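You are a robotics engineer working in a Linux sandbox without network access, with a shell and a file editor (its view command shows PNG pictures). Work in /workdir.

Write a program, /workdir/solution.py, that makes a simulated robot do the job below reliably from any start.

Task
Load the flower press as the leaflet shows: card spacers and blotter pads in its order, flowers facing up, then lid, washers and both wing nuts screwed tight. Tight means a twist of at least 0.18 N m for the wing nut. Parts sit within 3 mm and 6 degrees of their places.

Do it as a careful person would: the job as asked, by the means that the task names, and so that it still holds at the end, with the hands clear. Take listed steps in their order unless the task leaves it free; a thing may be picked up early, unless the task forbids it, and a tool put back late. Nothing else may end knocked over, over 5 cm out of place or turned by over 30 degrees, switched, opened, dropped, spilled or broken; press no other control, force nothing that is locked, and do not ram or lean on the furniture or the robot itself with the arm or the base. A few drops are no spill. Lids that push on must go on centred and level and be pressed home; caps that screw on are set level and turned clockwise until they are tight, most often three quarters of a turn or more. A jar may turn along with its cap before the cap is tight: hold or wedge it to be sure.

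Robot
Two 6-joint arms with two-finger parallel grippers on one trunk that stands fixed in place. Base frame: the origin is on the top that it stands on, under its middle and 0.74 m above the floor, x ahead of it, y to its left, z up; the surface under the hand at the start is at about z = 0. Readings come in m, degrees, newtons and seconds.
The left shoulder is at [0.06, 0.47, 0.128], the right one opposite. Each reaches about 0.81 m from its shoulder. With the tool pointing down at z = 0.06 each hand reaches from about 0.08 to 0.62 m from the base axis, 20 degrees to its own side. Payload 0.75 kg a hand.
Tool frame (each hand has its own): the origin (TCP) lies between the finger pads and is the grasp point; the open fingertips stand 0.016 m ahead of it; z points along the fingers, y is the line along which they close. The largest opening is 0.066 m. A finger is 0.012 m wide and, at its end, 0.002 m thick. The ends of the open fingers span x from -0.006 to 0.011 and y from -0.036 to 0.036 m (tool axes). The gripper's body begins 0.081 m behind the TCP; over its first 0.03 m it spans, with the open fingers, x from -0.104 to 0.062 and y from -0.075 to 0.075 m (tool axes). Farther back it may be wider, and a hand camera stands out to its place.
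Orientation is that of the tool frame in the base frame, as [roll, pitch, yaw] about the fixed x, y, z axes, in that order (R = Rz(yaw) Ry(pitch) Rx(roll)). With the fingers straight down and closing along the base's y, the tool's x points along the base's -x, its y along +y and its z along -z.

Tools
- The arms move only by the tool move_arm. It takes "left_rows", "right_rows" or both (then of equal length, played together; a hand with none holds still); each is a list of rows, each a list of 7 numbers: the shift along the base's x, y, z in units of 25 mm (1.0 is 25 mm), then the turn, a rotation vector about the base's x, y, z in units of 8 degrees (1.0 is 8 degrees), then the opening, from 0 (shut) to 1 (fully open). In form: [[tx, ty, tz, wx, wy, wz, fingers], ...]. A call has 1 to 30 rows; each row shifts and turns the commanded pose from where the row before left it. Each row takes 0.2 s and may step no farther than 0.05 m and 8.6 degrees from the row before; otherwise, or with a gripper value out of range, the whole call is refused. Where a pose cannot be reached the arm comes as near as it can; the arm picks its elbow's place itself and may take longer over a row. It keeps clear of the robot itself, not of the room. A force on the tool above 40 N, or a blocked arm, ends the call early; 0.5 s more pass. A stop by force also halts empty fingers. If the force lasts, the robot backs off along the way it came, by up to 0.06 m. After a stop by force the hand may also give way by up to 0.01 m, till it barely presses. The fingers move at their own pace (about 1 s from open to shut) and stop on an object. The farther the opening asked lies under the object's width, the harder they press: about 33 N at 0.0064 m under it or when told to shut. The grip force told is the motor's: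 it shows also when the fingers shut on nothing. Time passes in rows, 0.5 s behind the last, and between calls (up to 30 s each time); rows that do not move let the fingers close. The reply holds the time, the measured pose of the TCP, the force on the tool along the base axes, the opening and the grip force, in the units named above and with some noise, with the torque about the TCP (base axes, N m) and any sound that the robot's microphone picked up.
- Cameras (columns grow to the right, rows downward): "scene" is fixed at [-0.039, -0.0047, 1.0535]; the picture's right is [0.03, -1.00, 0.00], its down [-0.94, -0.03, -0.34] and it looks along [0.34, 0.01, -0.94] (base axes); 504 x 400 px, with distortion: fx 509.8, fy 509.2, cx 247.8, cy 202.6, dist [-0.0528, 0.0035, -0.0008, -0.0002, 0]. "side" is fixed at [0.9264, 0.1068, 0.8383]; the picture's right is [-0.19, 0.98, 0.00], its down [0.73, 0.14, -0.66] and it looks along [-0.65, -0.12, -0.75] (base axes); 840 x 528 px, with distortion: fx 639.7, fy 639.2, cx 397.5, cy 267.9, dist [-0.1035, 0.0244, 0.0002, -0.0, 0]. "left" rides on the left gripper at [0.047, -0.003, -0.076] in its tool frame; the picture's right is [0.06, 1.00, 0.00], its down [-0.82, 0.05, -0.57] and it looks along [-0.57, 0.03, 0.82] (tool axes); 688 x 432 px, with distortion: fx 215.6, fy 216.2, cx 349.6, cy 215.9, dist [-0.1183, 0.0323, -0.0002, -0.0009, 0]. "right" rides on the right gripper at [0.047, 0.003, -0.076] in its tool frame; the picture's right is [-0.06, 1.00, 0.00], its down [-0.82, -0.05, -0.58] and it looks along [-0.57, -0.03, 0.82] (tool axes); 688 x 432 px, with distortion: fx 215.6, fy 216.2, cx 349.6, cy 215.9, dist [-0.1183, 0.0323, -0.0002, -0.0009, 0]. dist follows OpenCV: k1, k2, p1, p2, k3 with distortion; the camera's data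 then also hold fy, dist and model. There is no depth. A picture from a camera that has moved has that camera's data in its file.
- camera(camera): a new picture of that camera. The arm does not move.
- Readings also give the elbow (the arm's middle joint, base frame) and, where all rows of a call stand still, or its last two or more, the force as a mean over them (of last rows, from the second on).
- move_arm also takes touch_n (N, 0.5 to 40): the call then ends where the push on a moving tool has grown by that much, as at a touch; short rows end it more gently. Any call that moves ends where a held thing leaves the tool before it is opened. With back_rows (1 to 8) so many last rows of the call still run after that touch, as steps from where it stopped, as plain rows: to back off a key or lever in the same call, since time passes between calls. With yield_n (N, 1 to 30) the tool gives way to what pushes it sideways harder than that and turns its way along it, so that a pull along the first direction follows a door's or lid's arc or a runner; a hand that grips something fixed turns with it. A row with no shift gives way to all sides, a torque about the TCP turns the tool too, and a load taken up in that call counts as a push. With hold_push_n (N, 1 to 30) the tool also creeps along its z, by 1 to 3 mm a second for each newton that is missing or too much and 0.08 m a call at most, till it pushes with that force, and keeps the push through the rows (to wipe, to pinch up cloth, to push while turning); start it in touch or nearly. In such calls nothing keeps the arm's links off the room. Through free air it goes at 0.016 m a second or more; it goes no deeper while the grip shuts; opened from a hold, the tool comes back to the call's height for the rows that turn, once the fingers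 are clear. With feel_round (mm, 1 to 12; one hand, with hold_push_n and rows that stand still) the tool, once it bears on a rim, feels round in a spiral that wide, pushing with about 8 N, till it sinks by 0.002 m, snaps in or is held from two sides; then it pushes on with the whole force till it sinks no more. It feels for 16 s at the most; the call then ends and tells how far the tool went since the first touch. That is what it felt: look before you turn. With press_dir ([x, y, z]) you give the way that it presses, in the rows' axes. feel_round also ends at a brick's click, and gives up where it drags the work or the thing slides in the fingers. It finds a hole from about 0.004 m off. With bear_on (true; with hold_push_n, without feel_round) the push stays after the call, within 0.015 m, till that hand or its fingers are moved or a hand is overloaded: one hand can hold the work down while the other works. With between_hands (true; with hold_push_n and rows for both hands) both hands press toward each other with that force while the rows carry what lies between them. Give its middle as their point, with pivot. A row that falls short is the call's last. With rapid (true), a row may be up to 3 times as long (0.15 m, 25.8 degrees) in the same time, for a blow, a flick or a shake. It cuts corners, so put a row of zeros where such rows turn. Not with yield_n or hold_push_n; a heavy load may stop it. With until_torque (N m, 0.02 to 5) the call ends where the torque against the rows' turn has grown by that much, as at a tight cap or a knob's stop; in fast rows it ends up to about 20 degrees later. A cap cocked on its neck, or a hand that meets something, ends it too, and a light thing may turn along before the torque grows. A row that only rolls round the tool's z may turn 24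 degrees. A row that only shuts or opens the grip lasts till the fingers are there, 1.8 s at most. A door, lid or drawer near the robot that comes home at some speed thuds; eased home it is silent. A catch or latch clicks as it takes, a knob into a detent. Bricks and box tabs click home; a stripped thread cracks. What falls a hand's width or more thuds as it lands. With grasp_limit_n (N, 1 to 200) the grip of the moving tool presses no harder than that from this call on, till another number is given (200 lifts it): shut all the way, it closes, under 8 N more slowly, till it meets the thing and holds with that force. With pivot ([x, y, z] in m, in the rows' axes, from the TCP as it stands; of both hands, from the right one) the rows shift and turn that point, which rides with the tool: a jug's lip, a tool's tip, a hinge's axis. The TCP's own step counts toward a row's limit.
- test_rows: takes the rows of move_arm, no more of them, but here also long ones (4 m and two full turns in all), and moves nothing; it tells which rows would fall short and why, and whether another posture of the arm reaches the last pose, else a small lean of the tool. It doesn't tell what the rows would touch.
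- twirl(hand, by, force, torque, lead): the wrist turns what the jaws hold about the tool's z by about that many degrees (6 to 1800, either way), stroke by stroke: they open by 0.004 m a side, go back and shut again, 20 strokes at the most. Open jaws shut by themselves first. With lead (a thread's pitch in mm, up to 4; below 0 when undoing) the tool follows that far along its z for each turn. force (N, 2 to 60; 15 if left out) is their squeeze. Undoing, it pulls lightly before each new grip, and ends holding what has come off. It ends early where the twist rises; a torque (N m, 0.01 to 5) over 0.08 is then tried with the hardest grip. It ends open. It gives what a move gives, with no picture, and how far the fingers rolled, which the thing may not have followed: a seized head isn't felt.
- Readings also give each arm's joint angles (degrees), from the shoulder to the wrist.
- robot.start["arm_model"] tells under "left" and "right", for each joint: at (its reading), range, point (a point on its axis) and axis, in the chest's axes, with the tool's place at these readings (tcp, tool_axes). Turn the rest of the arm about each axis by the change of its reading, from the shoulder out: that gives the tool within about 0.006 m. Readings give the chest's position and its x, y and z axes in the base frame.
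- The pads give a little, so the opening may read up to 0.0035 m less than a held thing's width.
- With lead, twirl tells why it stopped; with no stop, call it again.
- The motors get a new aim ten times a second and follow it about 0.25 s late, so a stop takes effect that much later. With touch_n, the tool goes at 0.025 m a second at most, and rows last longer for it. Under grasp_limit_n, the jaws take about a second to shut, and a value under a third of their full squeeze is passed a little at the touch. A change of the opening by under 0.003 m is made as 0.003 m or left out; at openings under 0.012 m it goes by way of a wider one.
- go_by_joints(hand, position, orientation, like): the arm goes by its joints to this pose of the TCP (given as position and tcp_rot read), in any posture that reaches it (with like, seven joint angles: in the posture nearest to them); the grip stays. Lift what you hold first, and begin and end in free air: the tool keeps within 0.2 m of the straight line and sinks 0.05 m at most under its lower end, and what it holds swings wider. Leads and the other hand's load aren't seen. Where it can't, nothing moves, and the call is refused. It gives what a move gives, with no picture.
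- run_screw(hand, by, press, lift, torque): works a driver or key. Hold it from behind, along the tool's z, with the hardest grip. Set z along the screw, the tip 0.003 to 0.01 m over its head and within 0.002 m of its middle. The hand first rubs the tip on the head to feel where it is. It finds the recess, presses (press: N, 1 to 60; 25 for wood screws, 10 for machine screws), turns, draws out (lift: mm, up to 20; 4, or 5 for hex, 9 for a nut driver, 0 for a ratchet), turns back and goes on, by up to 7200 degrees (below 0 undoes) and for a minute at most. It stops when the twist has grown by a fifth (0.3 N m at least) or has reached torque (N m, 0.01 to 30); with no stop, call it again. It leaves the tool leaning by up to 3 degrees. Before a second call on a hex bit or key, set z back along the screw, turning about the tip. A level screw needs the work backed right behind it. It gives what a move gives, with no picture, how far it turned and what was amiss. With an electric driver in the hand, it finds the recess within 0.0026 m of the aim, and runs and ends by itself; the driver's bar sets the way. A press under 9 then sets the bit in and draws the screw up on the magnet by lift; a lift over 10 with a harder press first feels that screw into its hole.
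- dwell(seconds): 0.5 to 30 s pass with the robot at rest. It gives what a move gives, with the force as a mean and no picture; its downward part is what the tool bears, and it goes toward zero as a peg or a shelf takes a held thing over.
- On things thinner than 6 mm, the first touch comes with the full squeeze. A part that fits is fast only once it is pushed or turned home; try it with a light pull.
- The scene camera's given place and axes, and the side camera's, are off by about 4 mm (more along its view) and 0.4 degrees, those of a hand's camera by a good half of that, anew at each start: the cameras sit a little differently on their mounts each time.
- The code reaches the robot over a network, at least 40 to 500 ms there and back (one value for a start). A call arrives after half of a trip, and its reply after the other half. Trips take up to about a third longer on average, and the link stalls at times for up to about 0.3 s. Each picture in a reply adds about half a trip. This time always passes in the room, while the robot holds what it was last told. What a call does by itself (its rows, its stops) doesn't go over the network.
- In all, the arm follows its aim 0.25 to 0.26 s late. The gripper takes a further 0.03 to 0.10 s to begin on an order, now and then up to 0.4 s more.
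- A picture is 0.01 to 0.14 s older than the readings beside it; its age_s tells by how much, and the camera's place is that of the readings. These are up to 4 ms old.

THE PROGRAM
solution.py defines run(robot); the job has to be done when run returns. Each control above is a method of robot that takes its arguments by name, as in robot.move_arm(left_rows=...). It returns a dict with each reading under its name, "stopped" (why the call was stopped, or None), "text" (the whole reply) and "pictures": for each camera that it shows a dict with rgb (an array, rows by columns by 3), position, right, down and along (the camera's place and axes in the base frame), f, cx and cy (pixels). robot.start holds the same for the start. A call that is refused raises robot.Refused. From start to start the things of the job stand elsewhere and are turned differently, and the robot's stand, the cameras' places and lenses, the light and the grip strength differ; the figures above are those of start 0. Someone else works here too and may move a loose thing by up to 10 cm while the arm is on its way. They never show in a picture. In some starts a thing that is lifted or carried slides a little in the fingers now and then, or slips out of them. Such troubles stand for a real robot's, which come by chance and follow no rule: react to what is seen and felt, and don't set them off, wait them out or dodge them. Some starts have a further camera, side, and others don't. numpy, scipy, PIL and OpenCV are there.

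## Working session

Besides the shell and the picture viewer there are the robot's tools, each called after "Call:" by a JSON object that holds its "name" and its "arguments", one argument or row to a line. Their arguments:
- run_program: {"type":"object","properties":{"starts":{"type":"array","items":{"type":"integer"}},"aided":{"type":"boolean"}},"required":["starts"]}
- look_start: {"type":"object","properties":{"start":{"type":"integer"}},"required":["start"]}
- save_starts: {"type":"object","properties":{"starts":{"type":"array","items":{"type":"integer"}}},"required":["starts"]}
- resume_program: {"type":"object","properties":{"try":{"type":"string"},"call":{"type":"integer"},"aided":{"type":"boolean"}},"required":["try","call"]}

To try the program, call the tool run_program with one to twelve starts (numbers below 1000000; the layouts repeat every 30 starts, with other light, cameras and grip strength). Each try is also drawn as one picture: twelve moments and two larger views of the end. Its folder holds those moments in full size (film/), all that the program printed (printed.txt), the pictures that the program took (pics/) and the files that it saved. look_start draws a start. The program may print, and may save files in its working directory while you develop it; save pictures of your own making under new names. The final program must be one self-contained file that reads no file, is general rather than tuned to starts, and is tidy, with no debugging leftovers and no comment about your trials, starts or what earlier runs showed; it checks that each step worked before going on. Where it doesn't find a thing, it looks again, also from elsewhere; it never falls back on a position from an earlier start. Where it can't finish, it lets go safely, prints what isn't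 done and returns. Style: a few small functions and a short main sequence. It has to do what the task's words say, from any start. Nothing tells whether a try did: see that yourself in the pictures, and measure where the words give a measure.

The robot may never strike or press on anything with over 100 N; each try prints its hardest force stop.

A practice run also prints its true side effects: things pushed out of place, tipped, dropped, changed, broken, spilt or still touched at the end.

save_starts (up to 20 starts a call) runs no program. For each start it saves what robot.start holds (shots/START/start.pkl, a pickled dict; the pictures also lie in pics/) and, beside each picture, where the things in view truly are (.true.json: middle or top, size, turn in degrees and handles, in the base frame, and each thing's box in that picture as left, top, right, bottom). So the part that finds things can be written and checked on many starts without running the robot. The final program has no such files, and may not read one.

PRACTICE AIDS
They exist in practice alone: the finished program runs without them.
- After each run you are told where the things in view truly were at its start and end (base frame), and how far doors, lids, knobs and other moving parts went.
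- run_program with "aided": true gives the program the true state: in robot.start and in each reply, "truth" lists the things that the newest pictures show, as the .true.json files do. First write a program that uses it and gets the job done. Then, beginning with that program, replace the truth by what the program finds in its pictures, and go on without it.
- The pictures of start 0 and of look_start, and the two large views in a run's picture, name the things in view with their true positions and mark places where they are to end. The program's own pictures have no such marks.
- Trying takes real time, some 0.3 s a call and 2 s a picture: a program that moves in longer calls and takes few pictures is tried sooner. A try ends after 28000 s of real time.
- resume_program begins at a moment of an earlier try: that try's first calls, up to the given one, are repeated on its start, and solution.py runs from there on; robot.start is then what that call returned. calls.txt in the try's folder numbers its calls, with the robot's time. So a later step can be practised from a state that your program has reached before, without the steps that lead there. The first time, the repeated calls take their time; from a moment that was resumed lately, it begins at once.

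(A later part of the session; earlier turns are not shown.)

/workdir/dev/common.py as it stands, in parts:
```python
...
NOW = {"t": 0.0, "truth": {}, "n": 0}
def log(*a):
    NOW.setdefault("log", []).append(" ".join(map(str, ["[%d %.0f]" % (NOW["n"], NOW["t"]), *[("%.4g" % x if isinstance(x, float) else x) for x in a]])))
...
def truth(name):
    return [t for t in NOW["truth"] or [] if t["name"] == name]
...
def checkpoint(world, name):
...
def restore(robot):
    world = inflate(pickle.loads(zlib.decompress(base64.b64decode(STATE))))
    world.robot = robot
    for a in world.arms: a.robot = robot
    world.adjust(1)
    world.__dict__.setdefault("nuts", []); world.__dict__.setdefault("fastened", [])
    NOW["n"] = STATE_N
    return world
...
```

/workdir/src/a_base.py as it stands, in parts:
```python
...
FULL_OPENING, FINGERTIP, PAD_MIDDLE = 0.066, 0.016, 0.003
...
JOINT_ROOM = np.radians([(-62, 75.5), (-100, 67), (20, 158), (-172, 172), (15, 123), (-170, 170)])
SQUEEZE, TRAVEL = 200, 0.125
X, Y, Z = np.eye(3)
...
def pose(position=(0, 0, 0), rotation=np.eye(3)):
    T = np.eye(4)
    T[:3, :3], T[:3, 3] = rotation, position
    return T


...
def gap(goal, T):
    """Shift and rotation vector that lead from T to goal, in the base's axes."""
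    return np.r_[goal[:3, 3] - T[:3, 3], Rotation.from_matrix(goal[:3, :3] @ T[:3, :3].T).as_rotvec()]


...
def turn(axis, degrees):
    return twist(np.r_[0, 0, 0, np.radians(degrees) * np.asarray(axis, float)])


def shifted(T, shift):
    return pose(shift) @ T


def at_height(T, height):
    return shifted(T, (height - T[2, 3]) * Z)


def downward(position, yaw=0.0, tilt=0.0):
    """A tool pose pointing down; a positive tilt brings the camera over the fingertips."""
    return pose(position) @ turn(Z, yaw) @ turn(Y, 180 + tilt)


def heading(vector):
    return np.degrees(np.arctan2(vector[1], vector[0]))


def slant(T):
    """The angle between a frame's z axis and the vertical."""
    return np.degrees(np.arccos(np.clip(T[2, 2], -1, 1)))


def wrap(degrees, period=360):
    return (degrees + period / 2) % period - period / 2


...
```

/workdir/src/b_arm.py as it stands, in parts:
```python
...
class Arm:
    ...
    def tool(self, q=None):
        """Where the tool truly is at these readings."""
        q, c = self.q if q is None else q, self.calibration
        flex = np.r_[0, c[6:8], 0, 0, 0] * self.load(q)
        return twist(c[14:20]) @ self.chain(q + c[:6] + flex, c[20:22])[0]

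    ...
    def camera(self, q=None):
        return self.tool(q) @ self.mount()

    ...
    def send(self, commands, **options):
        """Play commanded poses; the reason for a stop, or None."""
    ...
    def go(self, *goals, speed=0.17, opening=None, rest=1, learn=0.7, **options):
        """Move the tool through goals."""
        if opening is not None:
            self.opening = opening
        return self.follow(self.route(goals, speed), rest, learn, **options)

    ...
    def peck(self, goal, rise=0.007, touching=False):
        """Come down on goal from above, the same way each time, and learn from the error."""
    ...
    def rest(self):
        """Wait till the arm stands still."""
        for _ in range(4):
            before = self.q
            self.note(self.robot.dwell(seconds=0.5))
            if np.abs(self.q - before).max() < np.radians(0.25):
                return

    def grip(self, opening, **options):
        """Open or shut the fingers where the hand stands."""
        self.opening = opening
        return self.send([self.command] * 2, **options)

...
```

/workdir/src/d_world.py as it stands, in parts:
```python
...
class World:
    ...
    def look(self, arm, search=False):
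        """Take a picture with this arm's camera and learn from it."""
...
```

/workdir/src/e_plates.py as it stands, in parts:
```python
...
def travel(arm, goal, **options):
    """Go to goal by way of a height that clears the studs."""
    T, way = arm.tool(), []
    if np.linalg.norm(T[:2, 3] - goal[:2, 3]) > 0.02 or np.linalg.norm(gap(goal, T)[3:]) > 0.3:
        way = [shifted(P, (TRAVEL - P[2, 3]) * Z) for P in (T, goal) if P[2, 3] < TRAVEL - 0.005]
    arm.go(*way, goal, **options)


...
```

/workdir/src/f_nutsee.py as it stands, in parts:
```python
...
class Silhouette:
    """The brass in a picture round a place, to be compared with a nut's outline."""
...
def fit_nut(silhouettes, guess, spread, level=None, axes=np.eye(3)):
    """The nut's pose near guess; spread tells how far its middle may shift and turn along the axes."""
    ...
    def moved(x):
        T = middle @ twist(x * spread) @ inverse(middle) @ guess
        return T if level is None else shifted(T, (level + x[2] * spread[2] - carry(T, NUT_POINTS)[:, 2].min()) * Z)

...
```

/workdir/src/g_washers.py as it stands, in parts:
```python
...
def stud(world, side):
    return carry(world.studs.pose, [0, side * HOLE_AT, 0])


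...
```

```bash
cd /workdir; cat src/e_plates.py src/e_room.py src/g_washers.py
```

```text
# ---------------------------------------------------------------- finding things

def park(arm):
    """Lift the hand and take it over its own side of the board."""
    T = arm.tool()
    rise = [shifted(T, (TRAVEL - T[2, 3]) * Z)] if T[2, 3] < TRAVEL - 0.02 else []
    arm.go(*rise, downward([0.27, 0.36 * arm.side, 0.20], 45 * arm.side, 10), speed=0.22)


def take_turn(world, arm):
    """Get the other hand out of the way."""
    for other in world.arms:
        if other is not arm and other.tool()[1, 3] * other.side < 0.28:
            park(other)


def survey(world, arm, lookouts):
    """Look over the arm's half of the board from several places."""
    take_turn(world, arm)
    for x, y, z, yaw, tilt in lookouts:
        arm.go(downward(world.middle + [x, y * arm.side, z], yaw * arm.side, tilt), speed=0.22)
        world.look(arm, search=True)
        for base in world.of_kind("base"):
            world.middle = base.pose[:3, 3] * [1, 1, 0]


def nearest_arm(world, point):
    return min(world.arms, key=lambda arm: np.linalg.norm(arm.points[0, :2] - point[:2]))


# ---------------------------------------------------------------- plates and washers

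class Held:
    """A part between the fingers, with its pose in the camera's frame."""

    def __init__(self, arm, part):
        self.arm, self.part = arm, Part(part.kind, None)
        self.relative, self.bottom = inverse(arm.camera()) @ part.pose, -part.thickness

    def frame(self):
        return self.arm.mount() @ self.relative

    def pose(self):
        return self.arm.camera() @ self.relative

    def measure(self, view):
        """Find the part anew, also if it has slid or swung; whether it was found."""
        spread = np.r_[[0.003] * 3, [0.08, 0.03, 0.03]]
        slips = [np.zeros(6)] + [np.r_[0, y, 0, swing, 0, 0] for y in (0, -0.007, 0.007) for swing in (0, -0.15, 0.15)]
        best = None
        for slip in slips:
            seen = Sighting(view, self.part, self.relative @ twist(slip), spread, (10, 6, 3, 2, 2))
            if seen.matched > 0.65 and (best is None or seen.matched > best.matched):
                best = seen
                if best.matched > 0.9:
                    break
        if best:
            self.relative = best.relative
        self.seen = best
        corners = np.r_[self.part.points, self.part.points - self.part.thickness * Z]
        view.hide(carry(view.pose @ self.relative, corners))
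        return best is not None


def plate_grasp(arm, part, target):
    """The tool's pose on a plate, leaning as little as the reach allows."""
    yaw = wrap(heading(part.pose[:3, 0]), 180) + 90 * arm.side
    middle = carry(part.pose, [0, 0, 0.002 - part.thickness])
    for tilt in (20, 26, 32):
        T = downward(middle, yaw, tilt)
        T = shifted(T, 0.008 * unit(T[:3, 0] * [1, 1, 0])) @ inverse(pad(0.007))
        if arm.solve(shifted(T, (TRAVEL + 0.005 - T[2, 3]) * Z)) is not None:
            return T
    raise Failed(f"the {part.kind} is out of reach")


def pick(world, arm, part, grasp, width):
    """Take a part where it lies; False if it is not there or did not stay in the fingers."""
    take_turn(world, arm)
    travel(arm, shifted(grasp(), 0.05 * Z), opening=min(FULL_OPENING, width + 0.018))
    if part not in world.look(arm).seen:
        return False
    arm.go(shifted(grasp(), 0.014 * Z), speed=0.08)
    if part not in world.look(arm).seen:
        return False
    arm.settle(grasp(), within=(0.0015, 0.001, 1.0))
    arm.grip(0.0, grasp_limit_n=SQUEEZE)
    arm.rest()
    log("gripped", part.kind, arm.width, arm.squeeze, gap(grasp(), arm.tool()) * 1e3)
    arm.held = Held(arm, part)
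    world.forget(part)
    arm.go(shifted(arm.tool(), 0.02 * Z), speed=0.06, learn=0)
    return abs(arm.width - width) < 0.006


def travel(arm, goal, **options):
    """Go to goal by way of a height that clears the studs."""
    T, way = arm.tool(), []
    if np.linalg.norm(T[:2, 3] - goal[:2, 3]) > 0.02 or np.linalg.norm(gap(goal, T)[3:]) > 0.3:
        way = [shifted(P, (TRAVEL - P[2, 3]) * Z) for P in (T, goal) if P[2, 3] < TRAVEL - 0.005]
    arm.go(*way, goal, **options)


def thread(world, arm, place, clearance):
    """Lower the held part over the studs to place(), the pose that its top face is to have."""
    held = arm.held

    def above(height):
        T = place()
        T[2, 3] = height + held.part.thickness
        return T

    travel(arm, shifted(above(STUD_TOP + 0.02), [-0.055, 0.02 * arm.side, 0]) @ inverse(held.frame()))
    world.look(arm)
    arm.go(above(STUD_TOP + 0.015) @ inverse(held.frame()), speed=0.1)
    for attempt in range(5):
        view = world.look(arm)
        if not view.in_hand:
            return False
        log("studs", untwist(inverse(world.stack[0].pose) @ world.studs.pose) * 1e3)
        log("held", untwist(held.frame()) * 1e3, held.seen.matched)
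        arm.go(above(STUD_TOP + 0.009) @ inverse(held.frame()), speed=0.05)
        ok = arm.settle(above(STUD_TOP + 0.003), held.frame(), within=(clearance, 0.0018, 0.5), tries=8)
        log("aligned", ok, gap(above(STUD_TOP + 0.003), held.pose()) * 1e3)
        arm.go(above(STUD_TOP - 0.007) @ inverse(held.frame()), speed=0.025, learn=0)
        if not world.look(arm).in_hand:
            return False
        ends = carry(held.pose(), held.part.points)[:, 2] - held.part.thickness
        log("entered", gap(above(STUD_TOP - 0.007), held.pose()) * 1e3)
        if ends.max() < STUD_TOP - 0.003:
            stop = arm.go(shifted(place(), 0.007 * Z) @ inverse(held.frame()), speed=0.05, learn=0)
            log("down", stop, gap(place(), held.pose()) * 1e3, arm.force)
            return True
        arm.go(above(STUD_TOP + 0.015) @ inverse(held.frame()), speed=0.05)
    return False


def let_go(arm, opening, height=TRAVEL):
    arm.grip(opening)
    arm.held = None
    arm.go(shifted(arm.tool(), 0.012 * Z), at_height(arm.tool(), height), speed=0.1, learn=0)


def renew_studs(world, anchor, height):
    """The base has play in its holders, so the studs are measured anew after each touch."""
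    world.forget(world.studs)
    world.studs = world.add(Part("studs", shifted(anchor.pose, (STUD_TOP - anchor.pose[2, 3]) * Z), STUD_TOP, anchor))
    world.studs.thickness = STUD_TOP - height


def stack_plate(world, kind):
    height = world.stack[-1].height + thickness(kind)
    part = min(world.loose(kind), key=lambda p: -p.pose[1, 3] * world.last_side)
    arm = nearest_arm(world, part.pose[:3, 3])
    world.last_side = arm.side

    def place():
        return pose([*world.studs.pose[:2, 3], height]) @ turn(Z, heading(world.studs.pose[:3, 0]))

    if not pick(world, arm, part, lambda: plate_grasp(arm, part, place()), PLATE_SIZE[0]):
        raise Failed("pick")
    if not thread(world, arm, place, 0.0007):
        raise Failed("thread")
    let_go(arm, FULL_OPENING)
    world.forget(world.stack[-1])
    renew_studs(world, world.studs, height)
    world.stack.append(world.add(Part(kind, place(), height, world.studs)))
    view = world.look(arm)
    log("placed", kind, world.stack[-1] in view.seen, gap(world.stack[-1].pose, place()) * 1e3)
    log("studs", untwist(inverse(world.stack[0].pose) @ world.studs.pose) * 1e3)

# ---------------------------------------------------------------- room for the hand

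def board_pose(world):
    return world.stack[0].pose @ pose(BOARD_AHEAD * X)


def ground(world, point):
    """The height of the stack, the board or the table, whichever is under the point."""
    for T, size, top in ((world.studs.pose, PLATE_SIZE, world.top()), (board_pose(world), BOARD_SIZE, BOARD_TOP)):
        if np.all(np.abs(carry(inverse(T), point)[:2]) < np.array(size) / 2):
            return top
    return 0.0


def obstacles(world, nuts=()):
    """What stands on the table, as rounded blocks: pose, half width and length, radius, height."""
    board, press = board_pose(world), world.studs.pose
    blocks = [(pose(), (2, 2), 0, 0.0), (board, np.array(BOARD_SIZE) / 2, 0, BOARD_TOP),
              (press, np.array(PLATE_SIZE) / 2, 0.001, world.top()), (pose(), (0, 0), 0.045, 1.0)]
    for side in (-1, 1):
        blocks += [(board @ pose(side * y * Y), (BOARD_SIZE[0] / 2, 0.004), 0, RACK_TOP) for y in RAILS_AT]
        blocks += [(press @ pose(side * 0.082 * Y), (0.034, 0.012), 0, RACK_TOP + 0.002)]
        radius, rise = (0.017, 0.01) if side in world.fastened else (0.004, 0)
        blocks += [(pose(stud(world, side)), (0, 0), radius, STUD_TOP + rise)]
    for arm in world.arms:
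        blocks += [(pose(arm.points[0]), (0, 0), 0.055, 0.2), (pose(arm.points[0]), (0, 0), 0.095, 0.025)]
    return blocks + [(pose(place), (0, 0), 0.017, place[2] + 0.008) for place in nuts]


def hand_points(opening):
    """Points on the fingers, the gripper's body and its camera."""
    fingers = [[PAD_MIDDLE + a * (0.0055 + 0.3 * d), b * min(opening / 2 + c * (0.002 + 0.45 * d), 0.075), FINGERTIP - d]
               for d in np.arange(0, 0.1, 0.004) for a in (-1, 0, 1) for b in (-1, 1) for c in (0, 1)]
    body = [[x, y, z] for x in np.linspace(-0.104, 0.062, 17) for y in np.linspace(-0.075, 0.075, 16)
            for z in (-0.081, -0.111)]
    camera = [[x, y, z] for x, z in ((0.045, -0.07), (0.066, -0.062), (0.073, -0.072), (0.08, -0.083))
              for y in np.linspace(-0.022, 0.022, 5)]
    return np.array(fingers + body + camera)


def clear(blocks, T, points):
    """Whether the hand's points keep off the blocks; the fingertips alone may touch a top."""
    margins = 0.06 * (FINGERTIP - points[:, 2])
    points = carry(T, points)
    for where, half, radius, top in blocks:
        beside = np.linalg.norm(np.maximum(np.abs(carry(inverse(where), points)[:, :2]) - half, 0), axis=1)
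        if np.any((beside < radius + margins + 0.002) & (points[:, 2] < top + margins - 0.0015)):
            return False
    return True

# ---------------------------------------------------------------- washers

def stud(world, side):
    return carry(world.studs.pose, [0, side * HOLE_AT, 0])


def set_on_stud(world, arm, side, depth):
    """Bring the held washer or nut down on a stud till it has sunk by depth; whether it did."""
    held = arm.held

    def goal(height, offset=(0, 0)):
        T = held.pose()
        T = pose(T[:3, 3]) @ twist(np.r_[0, 0, 0, np.cross(T[:3, 2], Z)]) @ pose(rotation=T[:3, :3])
        T[:3, 3] = np.r_[stud(world, side)[:2] + offset, height - held.bottom]
        return T @ inverse(held.frame())

    def error():
        return np.r_[stud(world, side)[:2], STUD_TOP] - carry(held.pose(), held.bottom * Z)

    travel(arm, shifted(goal(STUD_TOP + 0.015), [-0.025, 0, 0]))
    world.look(arm)
    arm.go(goal(STUD_TOP + 0.012), speed=0.05)
    if not world.look(arm).in_hand:
        return False
    log("held", untwist(held.frame()) * 1e3, "studs", untwist(inverse(world.stack[0].pose) @ world.studs.pose) * 1e3)
    hover, touch = goal(STUD_TOP + 0.003), goal(STUD_TOP - depth - 0.001)
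    for _ in range(5):
        arm.peck(hover)
        log("hover", error() * 1e3)
        if np.linalg.norm(error()[:2]) < 0.0007 and abs(error()[2] + 0.003) < 0.0015:
            break
    for attempt in range(12):
        offset = 0.0008 * (attempt > 2) * np.array([np.cos(2.4 * attempt), np.sin(2.4 * attempt), 0])
        if attempt == 0:
            arm.go(touch, speed=0.012, learn=0)
        else:
            arm.peck(shifted(touch, offset), rise=depth + 0.006, touching=True)
        log("peck", error() * 1e3, arm.force)
        if error()[2] > depth - 0.001:
            return True
    return False


def stack_washer(world, side):
    arm = world.arms[side < 0]
    part = min(world.loose("washer"), key=lambda p: -p.pose[1, 3] * side)

    def grasp():
        return downward(carry(part.pose, [0, 0, -0.002]), 90 * side, 15) @ inverse(pad(0.005))

    if not pick(world, arm, part, grasp, 2 * WASHER_RADIUS):
        raise Failed("pick washer")
    if not set_on_stud(world, arm, side, 0.004):
        raise Failed("set washer")
    height = world.stack[len(ORDER)].height + THICKNESS["washer"]
    arm.go(shifted(arm.tool(), (height + 0.005 - arm.held.pose()[2, 3]) * Z), speed=0.02, learn=0)
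    let_go(arm, 0.04)
    renew_studs(world, world.studs, height)
    washer = world.add(Part("washer", pose([*stud(world, side)[:2], height]), height))
    world.stack.append(washer)
    log("placed washer", washer in world.look(arm).seen, (washer.pose[:3, 3] - stud(world, side)) * 1e3)
```

```bash
cd /workdir; cat src/f_nutsee.py src/h_nuts.py
```

```text
# ---------------------------------------------------------------- wing nuts in pictures

def nut_pieces():
    """The corners of the hub and of both wings. The frame lies in the hub's base, x along the wings."""
    hub = np.vstack([Part.circle(0, radius, 1, 14)[0] + height * Z for radius, height in HUB])
    wing = np.array([[x, y, z] for x, z in WING for y in (-WING_HALF, WING_HALF)])
    return [hub, wing, wing * [-1, 1, 1]]


NUT_PIECES = nut_pieces()
NUT_POINTS = np.vstack(NUT_PIECES)


def brass(colour):
    """How surely each colour is that of brass, which pales where it is bright."""
    red, blue, bright = np.moveaxis(colour, -1, 0)
    return np.clip((-blue - 1.2 * red - 0.28) / 0.2, 0, 1) * (red > np.where(bright > 0.6, -0.06, 0.16))


class Silhouette:
    """The brass in a picture round a place, to be compared with a nut's outline."""

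    def __init__(self, view, place, radius=0.028):
        self.view = view
        middle, distance = view.pixels(place), np.linalg.norm(view.pose[:3, 3] - place)
        self.scale = view.focal[0] / distance * 0.001
        steps = np.arange(-radius, radius, 0.001) * 1000 * self.scale
        grid = np.stack(np.meshgrid(steps, steps), -1) + middle
        seen = view.sample(cv2.GaussianBlur(brass(view.colour), (0, 0), 0.4 * self.scale), grid)
        seen = cv2.morphologyEx(seen, cv2.MORPH_CLOSE, disc(1))
        solid = binary_fill_holes(seen > 0.5)
        seen[cv2.erode(solid.astype(np.uint8), disc(1)) > 0] = 1
        keep = view.sample(view.hidden, grid, 1) == 0
        keep &= np.linalg.norm(grid - middle, axis=2) < radius * 1000 * self.scale
        bright = view.sample(view.colour, grid)[..., 2]
        keep &= solid | (bright < max(np.percentile(bright, 70), 0.4) + 0.15)
        self.grid, self.seen = grid[keep].astype(np.float32), seen[keep]

    def drawn(self, T, blur=0.35):
        distance = np.full(len(self.grid), 1e3, np.float32)
        for piece in NUT_PIECES:
            hull = cv2.convexHull(self.view.pixels(carry(T, piece)).astype(np.float32))[:, 0]
            normals = unit((np.roll(hull, -1, 0) - hull)[:, ::-1] * np.float32([1, -1]))
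            distance = np.minimum(distance, (self.grid @ normals.T - (hull * normals).sum(1)).max(1))
        return 0.5 - 0.5 * np.tanh(distance / (2 * blur * self.scale))

    def overlap(self, T):
        drawn = self.drawn(T)
        return np.minimum(drawn, self.seen).sum() / max(np.maximum(drawn, self.seen).sum(), 30)


def fit_nut(silhouettes, guess, spread, level=None, axes=np.eye(3)):
    """The nut's pose near guess; spread tells how far its middle may shift and turn along the axes."""
    middle = pose(carry(guess, NUT_MIDDLE), axes)

    def moved(x):
        T = middle @ twist(x * spread) @ inverse(middle) @ guess
        return T if level is None else shifted(T, (level + x[2] * spread[2] - carry(T, NUT_POINTS)[:, 2].min()) * Z)

    def errors(x, blur):
        return np.concatenate([x] + [s.drawn(moved(x), blur) - s.seen for s in silhouettes])

    x = np.zeros(6)
    for blur in (1.0, 0.35):
        x = least_squares(lambda y: errors(y - 10, blur), x + 10, diff_step=0.003, max_nfev=8, xtol=1e-3).x - 10
    return moved(x), np.mean([s.overlap(moved(x)) for s in silhouettes])


def resting_nut(place, yaw, tilt, roll):
    """A nut with its middle over place, lying on the level of place."""
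    T = turn(Z, yaw) @ turn(X, tilt) @ turn(Z, roll)
    lowest = carry(T, NUT_POINTS)[:, 2].min()
    return shifted(T, place - np.r_[carry(T, NUT_MIDDLE)[:2], lowest])


def press_corners(world, height):
    """The corners of the stack at this height."""
    x, y = np.array(PLATE_SIZE) / 2 + 0.001
    return carry(at_height(world.studs.pose, height), [[x, y, 0], [-x, y, 0], [-x, -y, 0], [x, -y, 0]])


def hide_kit(world, view):
    """Hide what might pass for brass: the pads, the sides of the stack, the nuts on the studs."""
    before, top = view.hidden, press_corners(world, world.top())
    view.hide(np.r_[top, press_corners(world, BOARD_TOP)])
    lid = cv2.fillConvexPoly(np.zeros_like(before), np.clip(view.pixels(top), -3000, 3000).astype(np.int32), 1)
    view.hidden = np.where(lid, before, view.hidden)
    for part in world.present:
        if part not in world.stack and part.kind not in ("studs", "washer"):
            view.hide(carry(part.pose, part.points))
    for side in world.fastened:
        view.hide(Part.circle(0, 0.017, 1, 12)[0] + stud(world, side) + 0.005 * Z)


def brass_spots(world, view):
    """The places of brass patches that have a nut's size, with the patches' areas."""
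    mask = cv2.morphologyEx(((brass(view.colour) > 0.5) & (view.hidden == 0)).astype(np.uint8), cv2.MORPH_CLOSE, disc(2))
    _, _, stats, middles = cv2.connectedComponentsWithStats(mask)
    eye, spots = view.pose[:3, 3], []
    for area, middle in zip(stats[1:, 4], middles[1:]):
        ray, right, down = view.rays(middle + [[0, 0], [1, 0], [0, 1]])
        for level in (world.top(), BOARD_TOP, 0.0):
            distance = (level + 0.007 - eye[2]) / min(ray[2], -0.01)
            place = eye + distance * ray
            if ground(world, place) >= level:
                break
        area = area * np.linalg.norm(np.cross(right - ray, down - ray)) * distance ** 2
        ahead = place[0] - world.middle[0]
        if ray[2] < -0.5 and 1e-4 < area < 9e-4 and -0.3 < ahead < 0.2 and abs(place[1]) < 0.6:
            spots.append((place, area))
    return spots


def locate_nut(world, views, place, known=None):
    """The pose of the nut that best explains the brass round place, and how well."""
    place = np.r_[place[:2], ground(world, place)]
    silhouettes = [Silhouette(view, place + 0.007 * Z) for view in views]
    guesses = [resting_nut(place, yaw, *rest) for rest in NUT_RESTS for yaw in range(0, 360, 20)]
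    guesses = [centred(T, silhouettes[-1]) for T in guesses]
    guesses = sorted(guesses, key=lambda T: -sum(s.overlap(T) for s in silhouettes))[:4]
    guesses = guesses if known is None else [known] + guesses[:3]
    spread = np.array([0.004, 0.004, 0.0003, 0.05, 0.05, 0.3])
    return max((fit_nut(silhouettes, T, spread, place[2]) for T in guesses), key=lambda found: found[1])


def centred(T, silhouette):
    """The nut, shifted level until its outline's middle is that of the brass."""
    view, drawn = silhouette.view, silhouette.drawn(T)
    near = silhouette.drawn(T, 8.0) > 0.25
    rays = view.rays([weights @ silhouette.grid / (weights.sum() + 1e-6) for weights in (drawn, silhouette.seen * near)])
    points = rays * (carry(T, NUT_MIDDLE)[2] - view.pose[2, 3]) / rays[:, 2:]
    return shifted(T, np.clip(points[1] - points[0], -0.01, 0.01))


# ---------------------------------------------------------------- setting the nuts upright

def roughness(off, lean, toward):
    """How unsure a grasp is that is turned off the wing tips and leans toward a side of the hand."""
    return (abs(wrap(off, 90)) / 18 + 0.3 * (off % 180 == 0) + lean / 10
            + lean * abs(np.sin(np.radians(toward))) / 3)


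ROUGH_GRASPS = sorted(((quarter + off, lean, toward) for quarter in range(0, 360, 90) for off in (0, -20, 20, 45)
                       for lean in (0, 8, 15, 22, 30) for toward in (0, 180, 30, 150, -30, -150)[:6 if lean else 1]),
                      key=lambda grasp: roughness(*grasp))


class HeldNut(Held):
    """A wing nut between the fingers."""

    def __init__(self, arm, where):
        self.arm, self.relative, self.bottom = arm, inverse(arm.camera()) @ where, 0.0

    def measure(self, view):
        guess, axes = view.pose @ self.relative, self.arm.tool(view.q)[:3, :3]
        seen = [Silhouette(view, carry(guess, NUT_MIDDLE))]
        best, fit = fit_nut(seen, guess, np.r_[0.002, 0.001, 0.0001, 0.004, 0.004, 0.1], axes=axes)
        log("in hand", fit, gap(best, guess) * 1e3)
        if fit < 0.8:
            pivot = pose(carry(guess, NUT_GRIP), axes)
            guesses = [pivot @ turn(Y, swing) @ turn(Z, spin) @ inverse(pivot) @ guess
                       for swing in range(-100, 101, 20) for spin in range(-45, 46, 15)]
            for T in sorted(guesses, key=lambda T: -seen[0].overlap(T))[:3]:
                other, other_fit = fit_nut(seen, T, np.r_[0.004, 0.002, 0.001, 0.2, 0.2, 0.2], axes=axes)
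                log("in hand, wider", other_fit, gap(other, guess) * 1e3)
                if other_fit > fit + 0.04:
                    best, fit = other, other_fit
        if fit > 0.65:
            self.relative = inverse(view.pose) @ best
        view.hide(carry(view.pose @ self.relative, NUT_POINTS))
        return fit > 0.65


def look_for_nuts(world, arm):
    """Take a picture and note where it shows loose nuts."""
    view = world.look(arm)
    hide_kit(world, view)
    for place, area in brass_spots(world, view):
        others = [known for known in world.nuts if np.linalg.norm(known[:2] - place[:2]) > 0.018]
        if area > 2e-4 or len(others) == len(world.nuts):
            world.nuts = others + [place]
    log("nuts", [p * 1e3 for p in world.nuts])
    return view


def nuts_apart_from(world, place):
    return [other for other in world.nuts if np.linalg.norm(other[:2] - place[:2]) > 0.018]


def next_nut(world, side):
    """The place of the nut to be used next: one on the lid, else the one nearest to the stud's side."""
    for x, y, z, yaw, tilt in NUT_LOOKOUTS:
        for arm in sorted(world.arms, key=lambda arm: -arm.side * side):
            if not world.nuts:
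                take_turn(world, arm)
                travel(arm, downward(world.middle + [x, y * arm.side, z], yaw * arm.side, tilt), speed=0.22)
                look_for_nuts(world, arm)
    if not world.nuts:
        raise Failed("no wing nut is to be seen")
    return max(world.nuts, key=lambda place: 10 * (place[2] > world.top()) + place[1] * side)


def nut_grasps(arm, nut, level):
    """Tool poses on a nut, best first: by the wing tips so that it can be set upright, or anyhow."""
    wings, grip = nut[:3, 0], carry(nut, NUT_GRIP)
    yaw = heading(wings) + 90
    tips = np.array([[PAD_MIDDLE + x, y, FINGERTIP] for x in (-0.0055, 0.0055) for y in (-0.02, 0.02)])

    def lowered(T):
        T = T @ pose([-0.001, 0, 0.002 - FINGERTIP])
        return shifted(T, (level - carry(T, tips)[:, 2].min()) * Z)

    if slant(nut) < 20:
        yaw = heading(grip - arm.points[0]) + 60
        yaw += wrap(heading(wings) + 90 - yaw, 180)
        for flip in (0, 180):
            yield downward(grip, yaw + flip) @ pose([-0.001, 0, 0.007 - FINGERTIP])
    else:
        yaw += 180 * (abs(wrap(yaw - heading(nut[:3, 2]))) > 90)
        rise = np.degrees(np.arcsin(wings[2])) * np.sign(wings @ downward(grip, yaw)[:3, 1])
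        for lean in np.arange(np.clip(slant(nut) - 90, 0, 20), slant(nut) - 108, -4):
            yield lowered(downward(grip, yaw, 0) @ turn(X, np.clip(rise, -15, 15) - rise) @ turn(Y, lean))
    for off, lean, toward in ROUGH_GRASPS:
        T = turn(carry(turn(Z, yaw + off + toward), Y), lean) @ downward((0, 0, 0), yaw + off)
        T[:3, 3] = carry(nut, NUT_GRIP if off % 180 == 0 else 0.006 * Z)
        across = carry(inverse(T) @ nut, NUT_POINTS)[:, 1]
        yield lowered(T @ pose((across.max() + across.min()) / 2 * Y))


def nut_grasp(world, arm, nut):
    """The best grasp that the hand has room and reach for, with the opening for it."""
    middle = carry(nut, NUT_MIDDLE)
    blocks = obstacles(world, nuts_apart_from(world, middle))
    for T in nut_grasps(arm, nut, ground(world, middle)):
        opening = np.ptp(carry(inverse(T) @ nut, NUT_POINTS)[:, 1]) + 0.009
        if clear(blocks, T, hand_points(opening)) and arm.reaches(at_height(T, TRAVEL), T):
            return T, opening
    raise Failed("there is no room to grasp a wing nut")


def lookout_on(arm, place):
    """A pose from which the hand's camera looks down on place."""
    away = unit((np.array([0.33, 0.25 * arm.side, 0]) - place) * [1, 1, 0])
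    for distance, tilt in ((0.0, 10), (0.03, 16), (0.06, 22), (0.09, 22)):
        for yaw in (0, 50, -50):
            T = downward(np.r_[place[:2], TRAVEL + 0.005] + distance * away, heading(away) + yaw, tilt)
            q = arm.solve(T)
            if q is not None and q[2] < np.radians(140):
                return T
    raise Failed(f"the {arm.name} hand cannot look at {place.round(3)}")


def pick_nut(world, arm, place):
    """Take the nut that lies at about this place; whether the fingers hold it."""
    take_turn(world, arm)
    travel(arm, lookout_on(arm, place), opening=FULL_OPENING)
    world.nuts = nuts_apart_from(world, place)
    views, nut = [look_for_nuts(world, arm)], None
    near = [other for other in world.nuts if np.linalg.norm(other[:2] - place[:2]) < 0.025]
    if not near:
        return False
    place = min(near, key=lambda other: np.linalg.norm(other - place))
    for height in (0.04, 0.014, None):
        nut, fit = locate_nut(world, views, place, nut)
        place = carry(nut, NUT_MIDDLE)
        log("nut", place * 1e3, "tilt", slant(nut), "axis", heading(nut[:3, 2]), "roll", np.degrees(np.arcsin(nut[2, 0])), "fit", fit)
        if fit < 0.6:
            world.nuts = nuts_apart_from(world, place)
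            travel(arm, at_height(arm.tool(), max(TRAVEL, arm.tool()[2, 3])))
            return False
        grasp, opening = nut_grasp(world, arm, nut)
        log("grasp yaw", heading(grasp[:3, 1]) - 90, "lean", 180 - slant(grasp), "opening", opening)
        if height:
            travel(arm, shifted(grasp, height * Z), opening=opening, speed=0.12)
            views.append(look_for_nuts(world, arm))
    travel(arm, shifted(grasp, 0.006 * Z), opening=opening, speed=0.06)
    arm.settle(shifted(grasp, 0.006 * Z), within=(0.0012, 0.001, 1.0), tries=4)
    arm.go(shifted(grasp, -0.0015 * (slant(nut) > 20) * Z), speed=0.03, learn=0)
    arm.grip(0.0, grasp_limit_n=SQUEEZE)
    arm.rest()
    log("gripped nut", arm.width, gap(grasp, arm.tool()) * 1e3, arm.force)
    offset = carry(inverse(arm.tool()), carry(grasp, [0, 0, FINGERTIP]))[1]
    arm.held = HeldNut(arm, shifted(nut, -offset * arm.tool()[:3, 1]))
    world.nuts = nuts_apart_from(world, place)
    arm.go(shifted(arm.tool(), 0.02 * Z), at_height(arm.tool(), TRAVEL), speed=0.1, learn=0)
    if arm.width > 0.006 and world.look(arm).in_hand:
        return True
    log("lost nut", arm.width)
    return False


def over(held, rotation, spot):
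    """The tool's pose with this rotation at which the held nut hangs just above spot."""
    nut = rotation @ held.frame()
    lowest = np.r_[carry(nut, NUT_MIDDLE)[:2], carry(nut, NUT_POINTS)[:, 2].min() - 0.001]
    return shifted(rotation, spot - lowest)


def lid_poses(world, arm, side):
    """Tool poses that set the held nut on the lid, so nearly upright that it falls on its base."""
    axis = arm.held.frame()[:3, 2]
    upright = np.degrees(np.arctan2(axis[0], -axis[2]))
    places = np.array([0.03, 0.0]) * side if abs(upright) < 30 else np.array([0.025, 0.01, -0.025]) * arm.side
    for tilt in np.clip(upright, -76, 66) - np.sign(upright) * np.arange(0, 15, 4):
        for along in places:
            for yaw in np.array([90, 40, 30, 50, 105]) + 180 * (tilt > 0):
                spot = carry(at_height(world.studs.pose, world.top()), along * Y)
                T = over(arm.held, downward((0, 0, 0), -yaw * arm.side, tilt), spot)
                if slant(T @ arm.held.frame()) < 32:
                    yield T


def table_poses(world, arm):
    """Tool poses that lay the held nut on the open table, if possible with its wings toward the arm's side."""
    for direction in (90, 45, 135, 0, -90):
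        for y in (0.20, 0.13, 0.27):
            spot = np.array([world.middle[0] + BOARD_AHEAD - BOARD_SIZE[0] / 2 - 0.045, y * arm.side, 0])
            turned = turn(Z, direction * arm.side - heading(arm.held.pose()[:3, 2]))
            if all(np.linalg.norm(other[:2] - spot[:2]) > 0.06 for other in world.nuts):
                yield over(arm.held, turned @ pose(rotation=arm.tool()[:3, :3]), spot)


def set_nut_down(world, arm, side):
    """Set the held nut upright on the lid, or else lay it where it is easier to take."""
    opening = min(arm.width + 0.012, FULL_OPENING)
    blocks, points = obstacles(world, world.nuts), np.r_[hand_points(opening), hand_points(arm.width)]
    for T in [*lid_poses(world, arm, side), *table_poses(world, arm)]:
        above = at_height(T, TRAVEL + 0.0007 * (180 - slant(T)))
        if clear(blocks, shifted(T, 0.002 * Z), points) and arm.reaches(above, T):
            break
    else:
        raise Failed("there is no room to put a wing nut down")
    spot = carry(T @ arm.held.frame(), NUT_MIDDLE) * [1, 1, 0]
    spot[2] = ground(world, spot)
    log("set down", spot * 1e3, "lean", 180 - slant(T), "nut", slant(T @ arm.held.frame()), np.degrees(arm.solve(T)))
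    arm.go(above, speed=0.17)
    if world.look(arm).in_hand:
        T = over(arm.held, pose(rotation=T[:3, :3]), spot)
        arm.go(shifted(T, 0.008 * Z), speed=0.08)
        arm.settle(shifted(T, 0.008 * Z), within=(0.002, 0.001, 1.5), tries=3)
        arm.go(shifted(T, -0.002 * Z), speed=0.02, learn=0)
        log("down", gap(T, arm.tool()) * 1e3, arm.force, slant(arm.held.pose()))
        world.nuts.append(spot + 0.007 * Z)
        let_go(arm, opening, above[2, 3])
    else:
        log("lost nut", arm.width)
        raise Failed("lost")
```

```bash
cd /workdir; cat dev/common.py dev/t1.py dev/t4.py dev/t5.py dev/t7.py build.py; ls runs
```

```text
# ---- development only
import pickle, time, base64, zlib, traceback
np.set_printoptions(precision=2, suppress=True, linewidth=200)
NOW = {"t": 0.0, "truth": {}, "n": 0}
def log(*a):
    NOW.setdefault("log", []).append(" ".join(map(str, ["[%d %.0f]" % (NOW["n"], NOW["t"]), *[("%.4g" % x if isinstance(x, float) else x) for x in a]])))
class Spy:
    def __init__(self, robot):
        self.robot, self.start, self.Refused, self.calls = robot, robot.start, robot.Refused, []
        NOW["truth"] = robot.start.get("truth")
    def __getattr__(self, name):
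        def call(**k):
            r = getattr(self.robot, name)(**k)
            NOW["n"] += 1
            NOW["t"] = r.get("time", NOW["t"])
            if r.get("truth"): NOW["truth"] = r["truth"]
            if r["stopped"]: log("STOP", name, r["stopped"])
            for key in r:
                if "sound" in key or "heard" in key: log("SOUND", r[key])
            NOW["reply"] = r
            self.calls.append((name, k, {a: b for a, b in r.items() if a != "pictures"}))
            return r
        return call
def truth(name):
    return [t for t in NOW["truth"] or [] if t["name"] == name]
def compare(world):
    out = []
    for p in world.present:
        c = carry(p.pose, [0, 0, -p.thickness / 2])
        ts = [t for t in NOW["all"] if t["name"] != "flower press board"]
        t = min(ts, key=lambda t: np.linalg.norm(np.array(t["centre"][:2]) - c[:2]))
        out.append("%s%s" % (p.kind[:2], np.round((c - t["centre"]) * 1e3, 1)[:2]))
    log(len(out), " ".join(out))
def checkpoint(world, name):
    robots = world.robot
    world.robot = None
    for a in world.arms: a.robot = None
    classes = lambda o: o
    try:
        open("state_%s_%d.pkl" % (name, NOW["n"]), "wb").write(zlib.compress(pickle.dumps(flatten(world))))
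    finally:
        world.robot = robots
        for a in world.arms: a.robot = robots
def flatten(o, memo=None):
    memo = {} if memo is None else memo
    if type(o).__module__ not in ("builtins", "numpy") and hasattr(o, "__dict__") and not isinstance(o, np.ndarray):
        if id(o) not in memo:
            memo[id(o)] = d = {"__c": type(o).__name__}
            d.update({k: flatten(v, memo) for k, v in o.__dict__.items() if k not in ("found", "residuals", "covariance")})
        return memo[id(o)]
    if isinstance(o, (list, tuple)): return type(o)(flatten(x, memo) for x in o)
    return o
def inflate(o, memo=None):
    memo = {} if memo is None else memo
    if isinstance(o, dict) and "__c" in o:
        if id(o) not in memo:
            c = globals()[o["__c"]]
            memo[id(o)] = x = c.__new__(c)
            x.__dict__.update({k: inflate(v, memo) for k, v in o.items() if k != "__c"})
        return memo[id(o)]
    if isinstance(o, (list, tuple)): return type(o)(inflate(x, memo) for x in o)
    return o
def restore(robot):
    world = inflate(pickle.loads(zlib.decompress(base64.b64decode(STATE))))
    world.robot = robot
    for a in world.arms: a.robot = robot
    world.adjust(1)
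    world.__dict__.setdefault("nuts", []); world.__dict__.setdefault("fastened", [])
    NOW["n"] = STATE_N
    return world
_look = World.look
def look(self, arm, search=False, **k):
    t = time.process_time()
    view = _look(self, arm, search, **k)
    NOW.setdefault("views", []).append((NOW["n"], arm.name, view.q, view.pose, view.board))
    if VERBOSE: log("look", arm.name, " ".join("%s:%.2f/%.0f" % (p.kind[:2], s.matched, s.misfit) for p, s in view.seen.items()), "%.1fs" % (time.process_time() - t))
    return view
World.look = look
VERBOSE = True
def run(robot):
    robot = Spy(robot)
    NOW["all"] = NOW["truth"]
    try:
        main(robot)
    except Exception:
        log(traceback.format_exc()); print(traceback.format_exc().splitlines()[-1])
    open("log.txt", "w").write("\n".join(NOW["log"]) + "\n")
    pickle.dump((robot.calls, NOW.get("views"), {k: v for k, v in robot.start.items() if k != "pictures"}), open("calls.pkl", "wb"))
def main(robot):
    world = World(robot)
    for arm in world.arms:
        arm.resync()
    for arm in world.arms:
        survey(world, arm, LOOKOUTS)
    compare(world)
    world.stack = world.of_kind("base"); world.stack[0].height = BASE_TOP
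    world.last_side = -1
    renew_studs(world, world.stack[0], BASE_TOP)
    checkpoint(world, "survey")
    global VERBOSE
    VERBOSE = False
    for kind in ORDER:
        if not world.loose(kind):
            for arm in world.arms: survey(world, arm, [(0.14, 0.29, 0.13, 90, 25)])
            compare(world)
        stack_plate(world, kind)
        checkpoint(world, kind)
def main(robot):
    world = restore(robot)
    h = BASE_TOP
    for p in world.stack:
        h += thickness(p.kind) if p.kind != "base" else 0
        p.height = h
    world.studs.thickness = STUD_TOP - h
    world.adjust(3)
    for side in (-1, 1):
        stack_washer(world, side)
    checkpoint(world, "washers")
def main(robot):
    global VERBOSE
    VERBOSE = False
    world = restore(robot)
    side = -1
    for k in range(4):
        place = next_nut(world, side)
        on_lid = place[2] > world.top()
        arm = nearest_arm(world, place)
        if not pick_nut(world, arm, place):
            let_go(arm, FULL_OPENING); continue
        log("truth", truth("wing nut"))
        if on_lid and slant(arm.held.pose()) < 10:
            break
        set_nut_down(world, arm, side)
        checkpoint(world, "down")
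    checkpoint(world, "nut")
def nutz():
    t = [t for t in truth("wing nut") if t["centre"][2] > .05]
    return [(x["centre"], x["yaw"], x["tilt"]) for x in t]
def main(robot):
    global VERBOSE
    VERBOSE = False
    world = restore(robot)
    side = -1; arm = world.arms[1]; held = arm.held
    F = held.frame()
    grip = carry(F, NUT_GRIP)
    F = pose(grip) @ turn(Z, 90) @ turn(X, 180) @ pose(-NUT_GRIP)
    held.relative = inverse(arm.mount()) @ F
    s = stud(world, side)
    yaw = heading(s - arm.points[0]) + 150
    travel(arm, downward(s + [0, 0, 0.045], yaw))
    world.look(arm); log("frame", untwist(held.frame())[:3] * 1e3, nutz())
    def goal(h):
        return shifted(downward((0, 0, 0), yaw), np.r_[stud(world, side)[:2], h] - (downward((0, 0, 0), yaw) @ held.frame())[:3, 3])
    def error(): return (np.r_[stud(world, side)[:2], STUD_TOP] - held.pose()[:3, 3]) * 1e3
    arm.go(goal(STUD_TOP + .012), speed=.05)
    world.look(arm); log("frame", untwist(held.frame())[:3] * 1e3, error(), nutz(), stud(world, side) * 1e3)
    for _ in range(5):
        arm.peck(goal(STUD_TOP + .003)); log("hover", error())
        if np.linalg.norm(error()[:2]) < .5: break
    world.look(arm); log("frame", untwist(held.frame())[:3] * 1e3, error(), nutz())
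    arm.go(goal(STUD_TOP - .005), speed=.012, learn=0)
    arm.rest(); log("touch", error(), arm.force)
    robot.camera(camera="right"); log(nutz())
    checkpoint(world, "touch")
    for k in range(5):
        arm.send([arm.command @ turn(Z, 15 * i) for i in range(1, 5)] + [arm.command @ turn(Z, 60)])
        robot.camera(camera="right")
        log("turn", k, error(), np.degrees(arm.q[5]), arm.force, arm.torque, nutz())
    for k in range(4):
        arm.grip(0.043)
        arm.send([arm.command @ turn(Z, -180)] * 2)
        robot.camera(camera="right"); log("open", error(), nutz())
        arm.grip(0.0)
        arm.send([arm.command @ turn(Z, 180)] * 2)
        robot.camera(camera="right")
        log("stroke", k, error(), np.degrees(arm.q[5]), arm.width, arm.force, arm.torque, nutz())
    checkpoint(world, "turned")
import sys, glob, base64, re
s = "".join(open(f).read() for f in sorted(glob.glob("/workdir/src/*.py")))
if len(sys.argv) > 1:
    s += open("/workdir/dev/common.py").read() + "\n" + open(sys.argv[1]).read()
if len(sys.argv) > 2:
    s += "\nSTATE = %r\nSTATE_N = %s\n" % (base64.b64encode(open(sys.argv[2], "rb").read()).decode(), re.findall(r"(\d+)\.pkl", sys.argv[2])[0])
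compile(s, "solution.py", "exec")
open("/workdir/solution.py", "w").write(s)
003_start7
004_start0
005_start0
005_start1
005_start17
006_start1
007_start0
008_start0
008_start1
009_start2
010_start0
010_start2
010_start5
011_start0
011_start2
011_start5
012_start0
012_start14
012_start15
012_start21
012_start28
012_start5
013_start2
014_start2
015_start2
016_start2
017_start2
```

```bash
cd /workdir; cat runs/017_start2/log.txt | cut -c1-260; ls runs/017_start2; cat an/calls.py
```

```text
[471 823] in hand 0.8884 [  0.01   0.16  -0.01  -0.36   0.68 -33.95]
[471 823] frame [ 1.9   0.28 21.79] [([0.331, -0.124, 0.116], -68.0, 1)]
[474 827] in hand 0.8999 [-0.04 -0.01 -0.01 -0.29  0.73 -0.78]
[474 827] frame [ 1.82  0.27 21.95] [  0.21   0.6  -12.48] [([0.329, -0.127, 0.106], -69.0, 1)] [ 327.32 -124.89   85.  ]
[475 831] hover [-0.01 -0.78 -2.5 ]
[476 834] hover [ 0.03  0.14 -3.83]
[478 835] in hand 0.906 [-0.08 -0.   -0.01 -0.29  0.74  2.42]
[478 835] frame [ 1.75  0.24 21.96] [ 0.27  0.38 -3.51] [([0.329, -0.126, 0.097], -68.0, 1)]
[480 839] touch [-0.9  -0.3   2.14] [-0.6 -0.2 11.4]
[481 839] [([0.33, -0.126, 0.091], -68.0, 0)]
[483 842] turn 0 [-0.62 -0.53  2.3 ] -88.09 [0.9 1.7 6.9] [-0.06  0.04  0.06] [([0.33, -0.126, 0.091], -128.0, 0)]
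[485 844] turn 1 [-0.86 -0.74  2.46] -28.16 [1.6 2.8 6.9] [-0.11 -0.22  0.02] [([0.33, -0.126, 0.091], 172.0, 0)]
[487 846] turn 2 [-1.   -0.09  2.89] 32.29 [0.9 1.7 7. ] [-0.16 -0.1   0.08] [([0.33, -0.126, 0.091], 111.0, 1)]
[489 848] turn 3 [-0.13 -0.37  2.96] 92.09 [1.4 1.2 6.8] [-0.12  0.07  0.01] [([0.329, -0.126, 0.091], 52.0, 1)]
[491 851] turn 4 [-0.57 -0.05  3.38] 151.7 [-0.4 -1.4  8. ] [-0.12 -0.01  0.07] [([0.33, -0.126, 0.09], -8.0, 0)]
[494 855] open [1.25 3.62 8.15] [([0.33, -0.126, 0.09], -8.0, 0)]
[497 860] stroke 0 [ 2.18 -1.6   9.37] 151.9 0.031 [ 2.2  1.7 -0.1] [-0.06 -0.12  0.05] [([0.327, -0.128, 0.091], 174.0, 3)]
[500 864] open [ 3.43  2.25 10.32] [([0.329, -0.126, 0.09], 173.0, 0)]
[503 869] stroke 1 [ 3.3  -1.84 10.97] 152.1 0.0306 [0.6 2.5 1.1] [ 0.11 -0.12  0.07] [([0.326, -0.127, 0.091], -6.0, 3)]
[506 873] open [ 3.47  3.45 11.74] [([0.329, -0.126, 0.089], -6.0, 0)]
[509 878] stroke 2 [ 3.85 -1.59 11.47] 151.8 0.0304 [-0.5  2.9  0.5] [ 0.09 -0.06  0.07] [([0.325, -0.129, 0.091], 176.0, 4)]
[512 882] open [ 4.86  3.98 11.48] [([0.329, -0.126, 0.089], 176.0, 0)]
[515 887] stroke 3 [ 3.98 -1.79 11.14] 152.1 0.0304 [0.7 1.4 0.3] [ 0.08 -0.09  0.06] [([0.325, -0.129, 0.091], -3.0, 4)]
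calls.pkl
calls.txt
film
film.png
log.txt
pics
printed.txt
solution.py
state_touch_481.pkl
state_turned_515.pkl
import pickle,sys,numpy as np
np.set_printoptions(precision=3,suppress=True,linewidth=200)
calls,_,_=pickle.load(open(sys.argv[1]+'/calls.pkl','rb'))
n0=int(sys.argv[2]); a,b=int(sys.argv[3]),int(sys.argv[4]); h=sys.argv[5]
for i,(n,k,r) in enumerate(calls):
    if a<=i+n0+1<=b:
        print(i+n0+1,n,len(k.get(h+'_rows',[])),r.get('time'),r.get(h+'_position'),r.get(h+'_joint angles'),r.get(h+'_width'),r.get(h+'_force'),r.get(h+'_torque'),r['stopped'])
        if len(sys.argv)>6: print('    ',[l for l in r['text'].splitlines() if not l.startswith(('left','right','time','chest'))])
```

```bash
cd /workdir
cat > src/i_screw.py <<'E'

# ---------------------------------------------------------------- screwing

def nut_on_stud(world, arm, side):
    """The pose of the nut on this stud, or None if the picture shows none."""
    view, axis = world.look(arm), stud(world, side)
    seen = Silhouette(view, axis + 0.004 * Z)
    guesses = [pose(axis - depth * Z) @ turn(Z, yaw) for depth in (0.002, 0.006, 0.01) for yaw in range(0, 180, 15)]
    nut, fit = fit_nut([seen], max(guesses, key=seen.overlap), np.r_[0.0005, 0.0005, 0.003, 0.01, 0.01, 0.3])
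    log("on stud", (nut[:3, 3] - axis) * 1e3, heading(nut[:3, 0]), slant(nut), "fit", fit)
    return nut if fit > 0.65 else None


def straddle(world, arm, side, nut):
    """Bring the open fingers down on either side of the wings."""
    axis = stud(world, side)
    yaw = heading(axis - arm.points[0]) + 30
    goal = downward([*axis[:2], nut[2, 3] + 0.005 + FINGERTIP], yaw + wrap(heading(nut[:3, 0]) - yaw, 180))
    arm.go(shifted(goal, 0.005 * Z), opening=WIDE, speed=0.05)
    for _ in range(4):
        arm.peck(goal)
        log("straddle", gap(goal, arm.tool()) * 1e3)
        if np.linalg.norm(gap(goal, arm.tool())[:3]) < 0.0012:
            break


def roll(arm, degrees, step, **options):
    """Turn the hand about its own axis, clockwise if positive, after the fingers have moved."""
    angles = np.linspace(0, degrees, int(abs(degrees) / step) + 2)
    return arm.send([arm.command @ turn(Z, angle) for angle in (*angles, degrees)], **options)
E
sed -i 's/^SQUEEZE, TRAVEL = 200, 0.125/SQUEEZE, TRAVEL, WIDE, NARROW = 200, 0.125, 0.046, 0.019/' src/a_base.py
cat > dev/t8.py <<'E'
def nutz():
    t = [t for t in truth("wing nut") if t["centre"][2] > .05]
    return [(x["centre"], x["yaw"], x["tilt"]) for x in t]
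def main(robot):
    global VERBOSE
    VERBOSE = False
    world = restore(robot)
    side = -1; arm = world.arms[1]
    def state(): return (arm.tool()[:3, 3] - stud(world, side)) * 1e3, np.degrees(arm.q[5]), arm.width, arm.force, arm.torque
    roll(arm, 300, 15)
    log("first", *state())
    arm.held = None
    arm.grip(WIDE)
    log("open", *state())
    stop = None
    for k in range(6):
        nut = nut_on_stud(world, arm, side); log(nutz())
        straddle(world, arm, side, nut)
        for i in range(4):
            arm.opening = NARROW
            stop = roll(arm, 160 - np.degrees(arm.q[5]), 12, until_torque=0.1)
            log("stroke", *state())
            if i == 3 or stop: robot.camera(camera="right"); log(nutz())
            if stop: break
            if i == 3 and k == 2: checkpoint(world, "near")
            arm.opening = WIDE
            roll(arm, -221, 22)
        if stop: break
    log(NOW["reply"]["text"])
    checkpoint(world, "seat")
    arm.rest(); log("rest", *state())
    for k in range(14):
        if np.degrees(arm.q[5]) > 165: break
        roll(arm, 1.5, 1)
        arm.rest(); log("more", *state())
        if abs(arm.torque[2]) > 0.6: break
    robot.camera(camera="right"); log(nutz())
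    arm.grip(WIDE)
    nut = nut_on_stud(world, arm, side); log(nutz())
    travel(arm, at_height(arm.tool(), .16))
E
python3 build.py dev/t8.py runs/017_start2/state_touch_481.pkl
```

```text
(no output)
```

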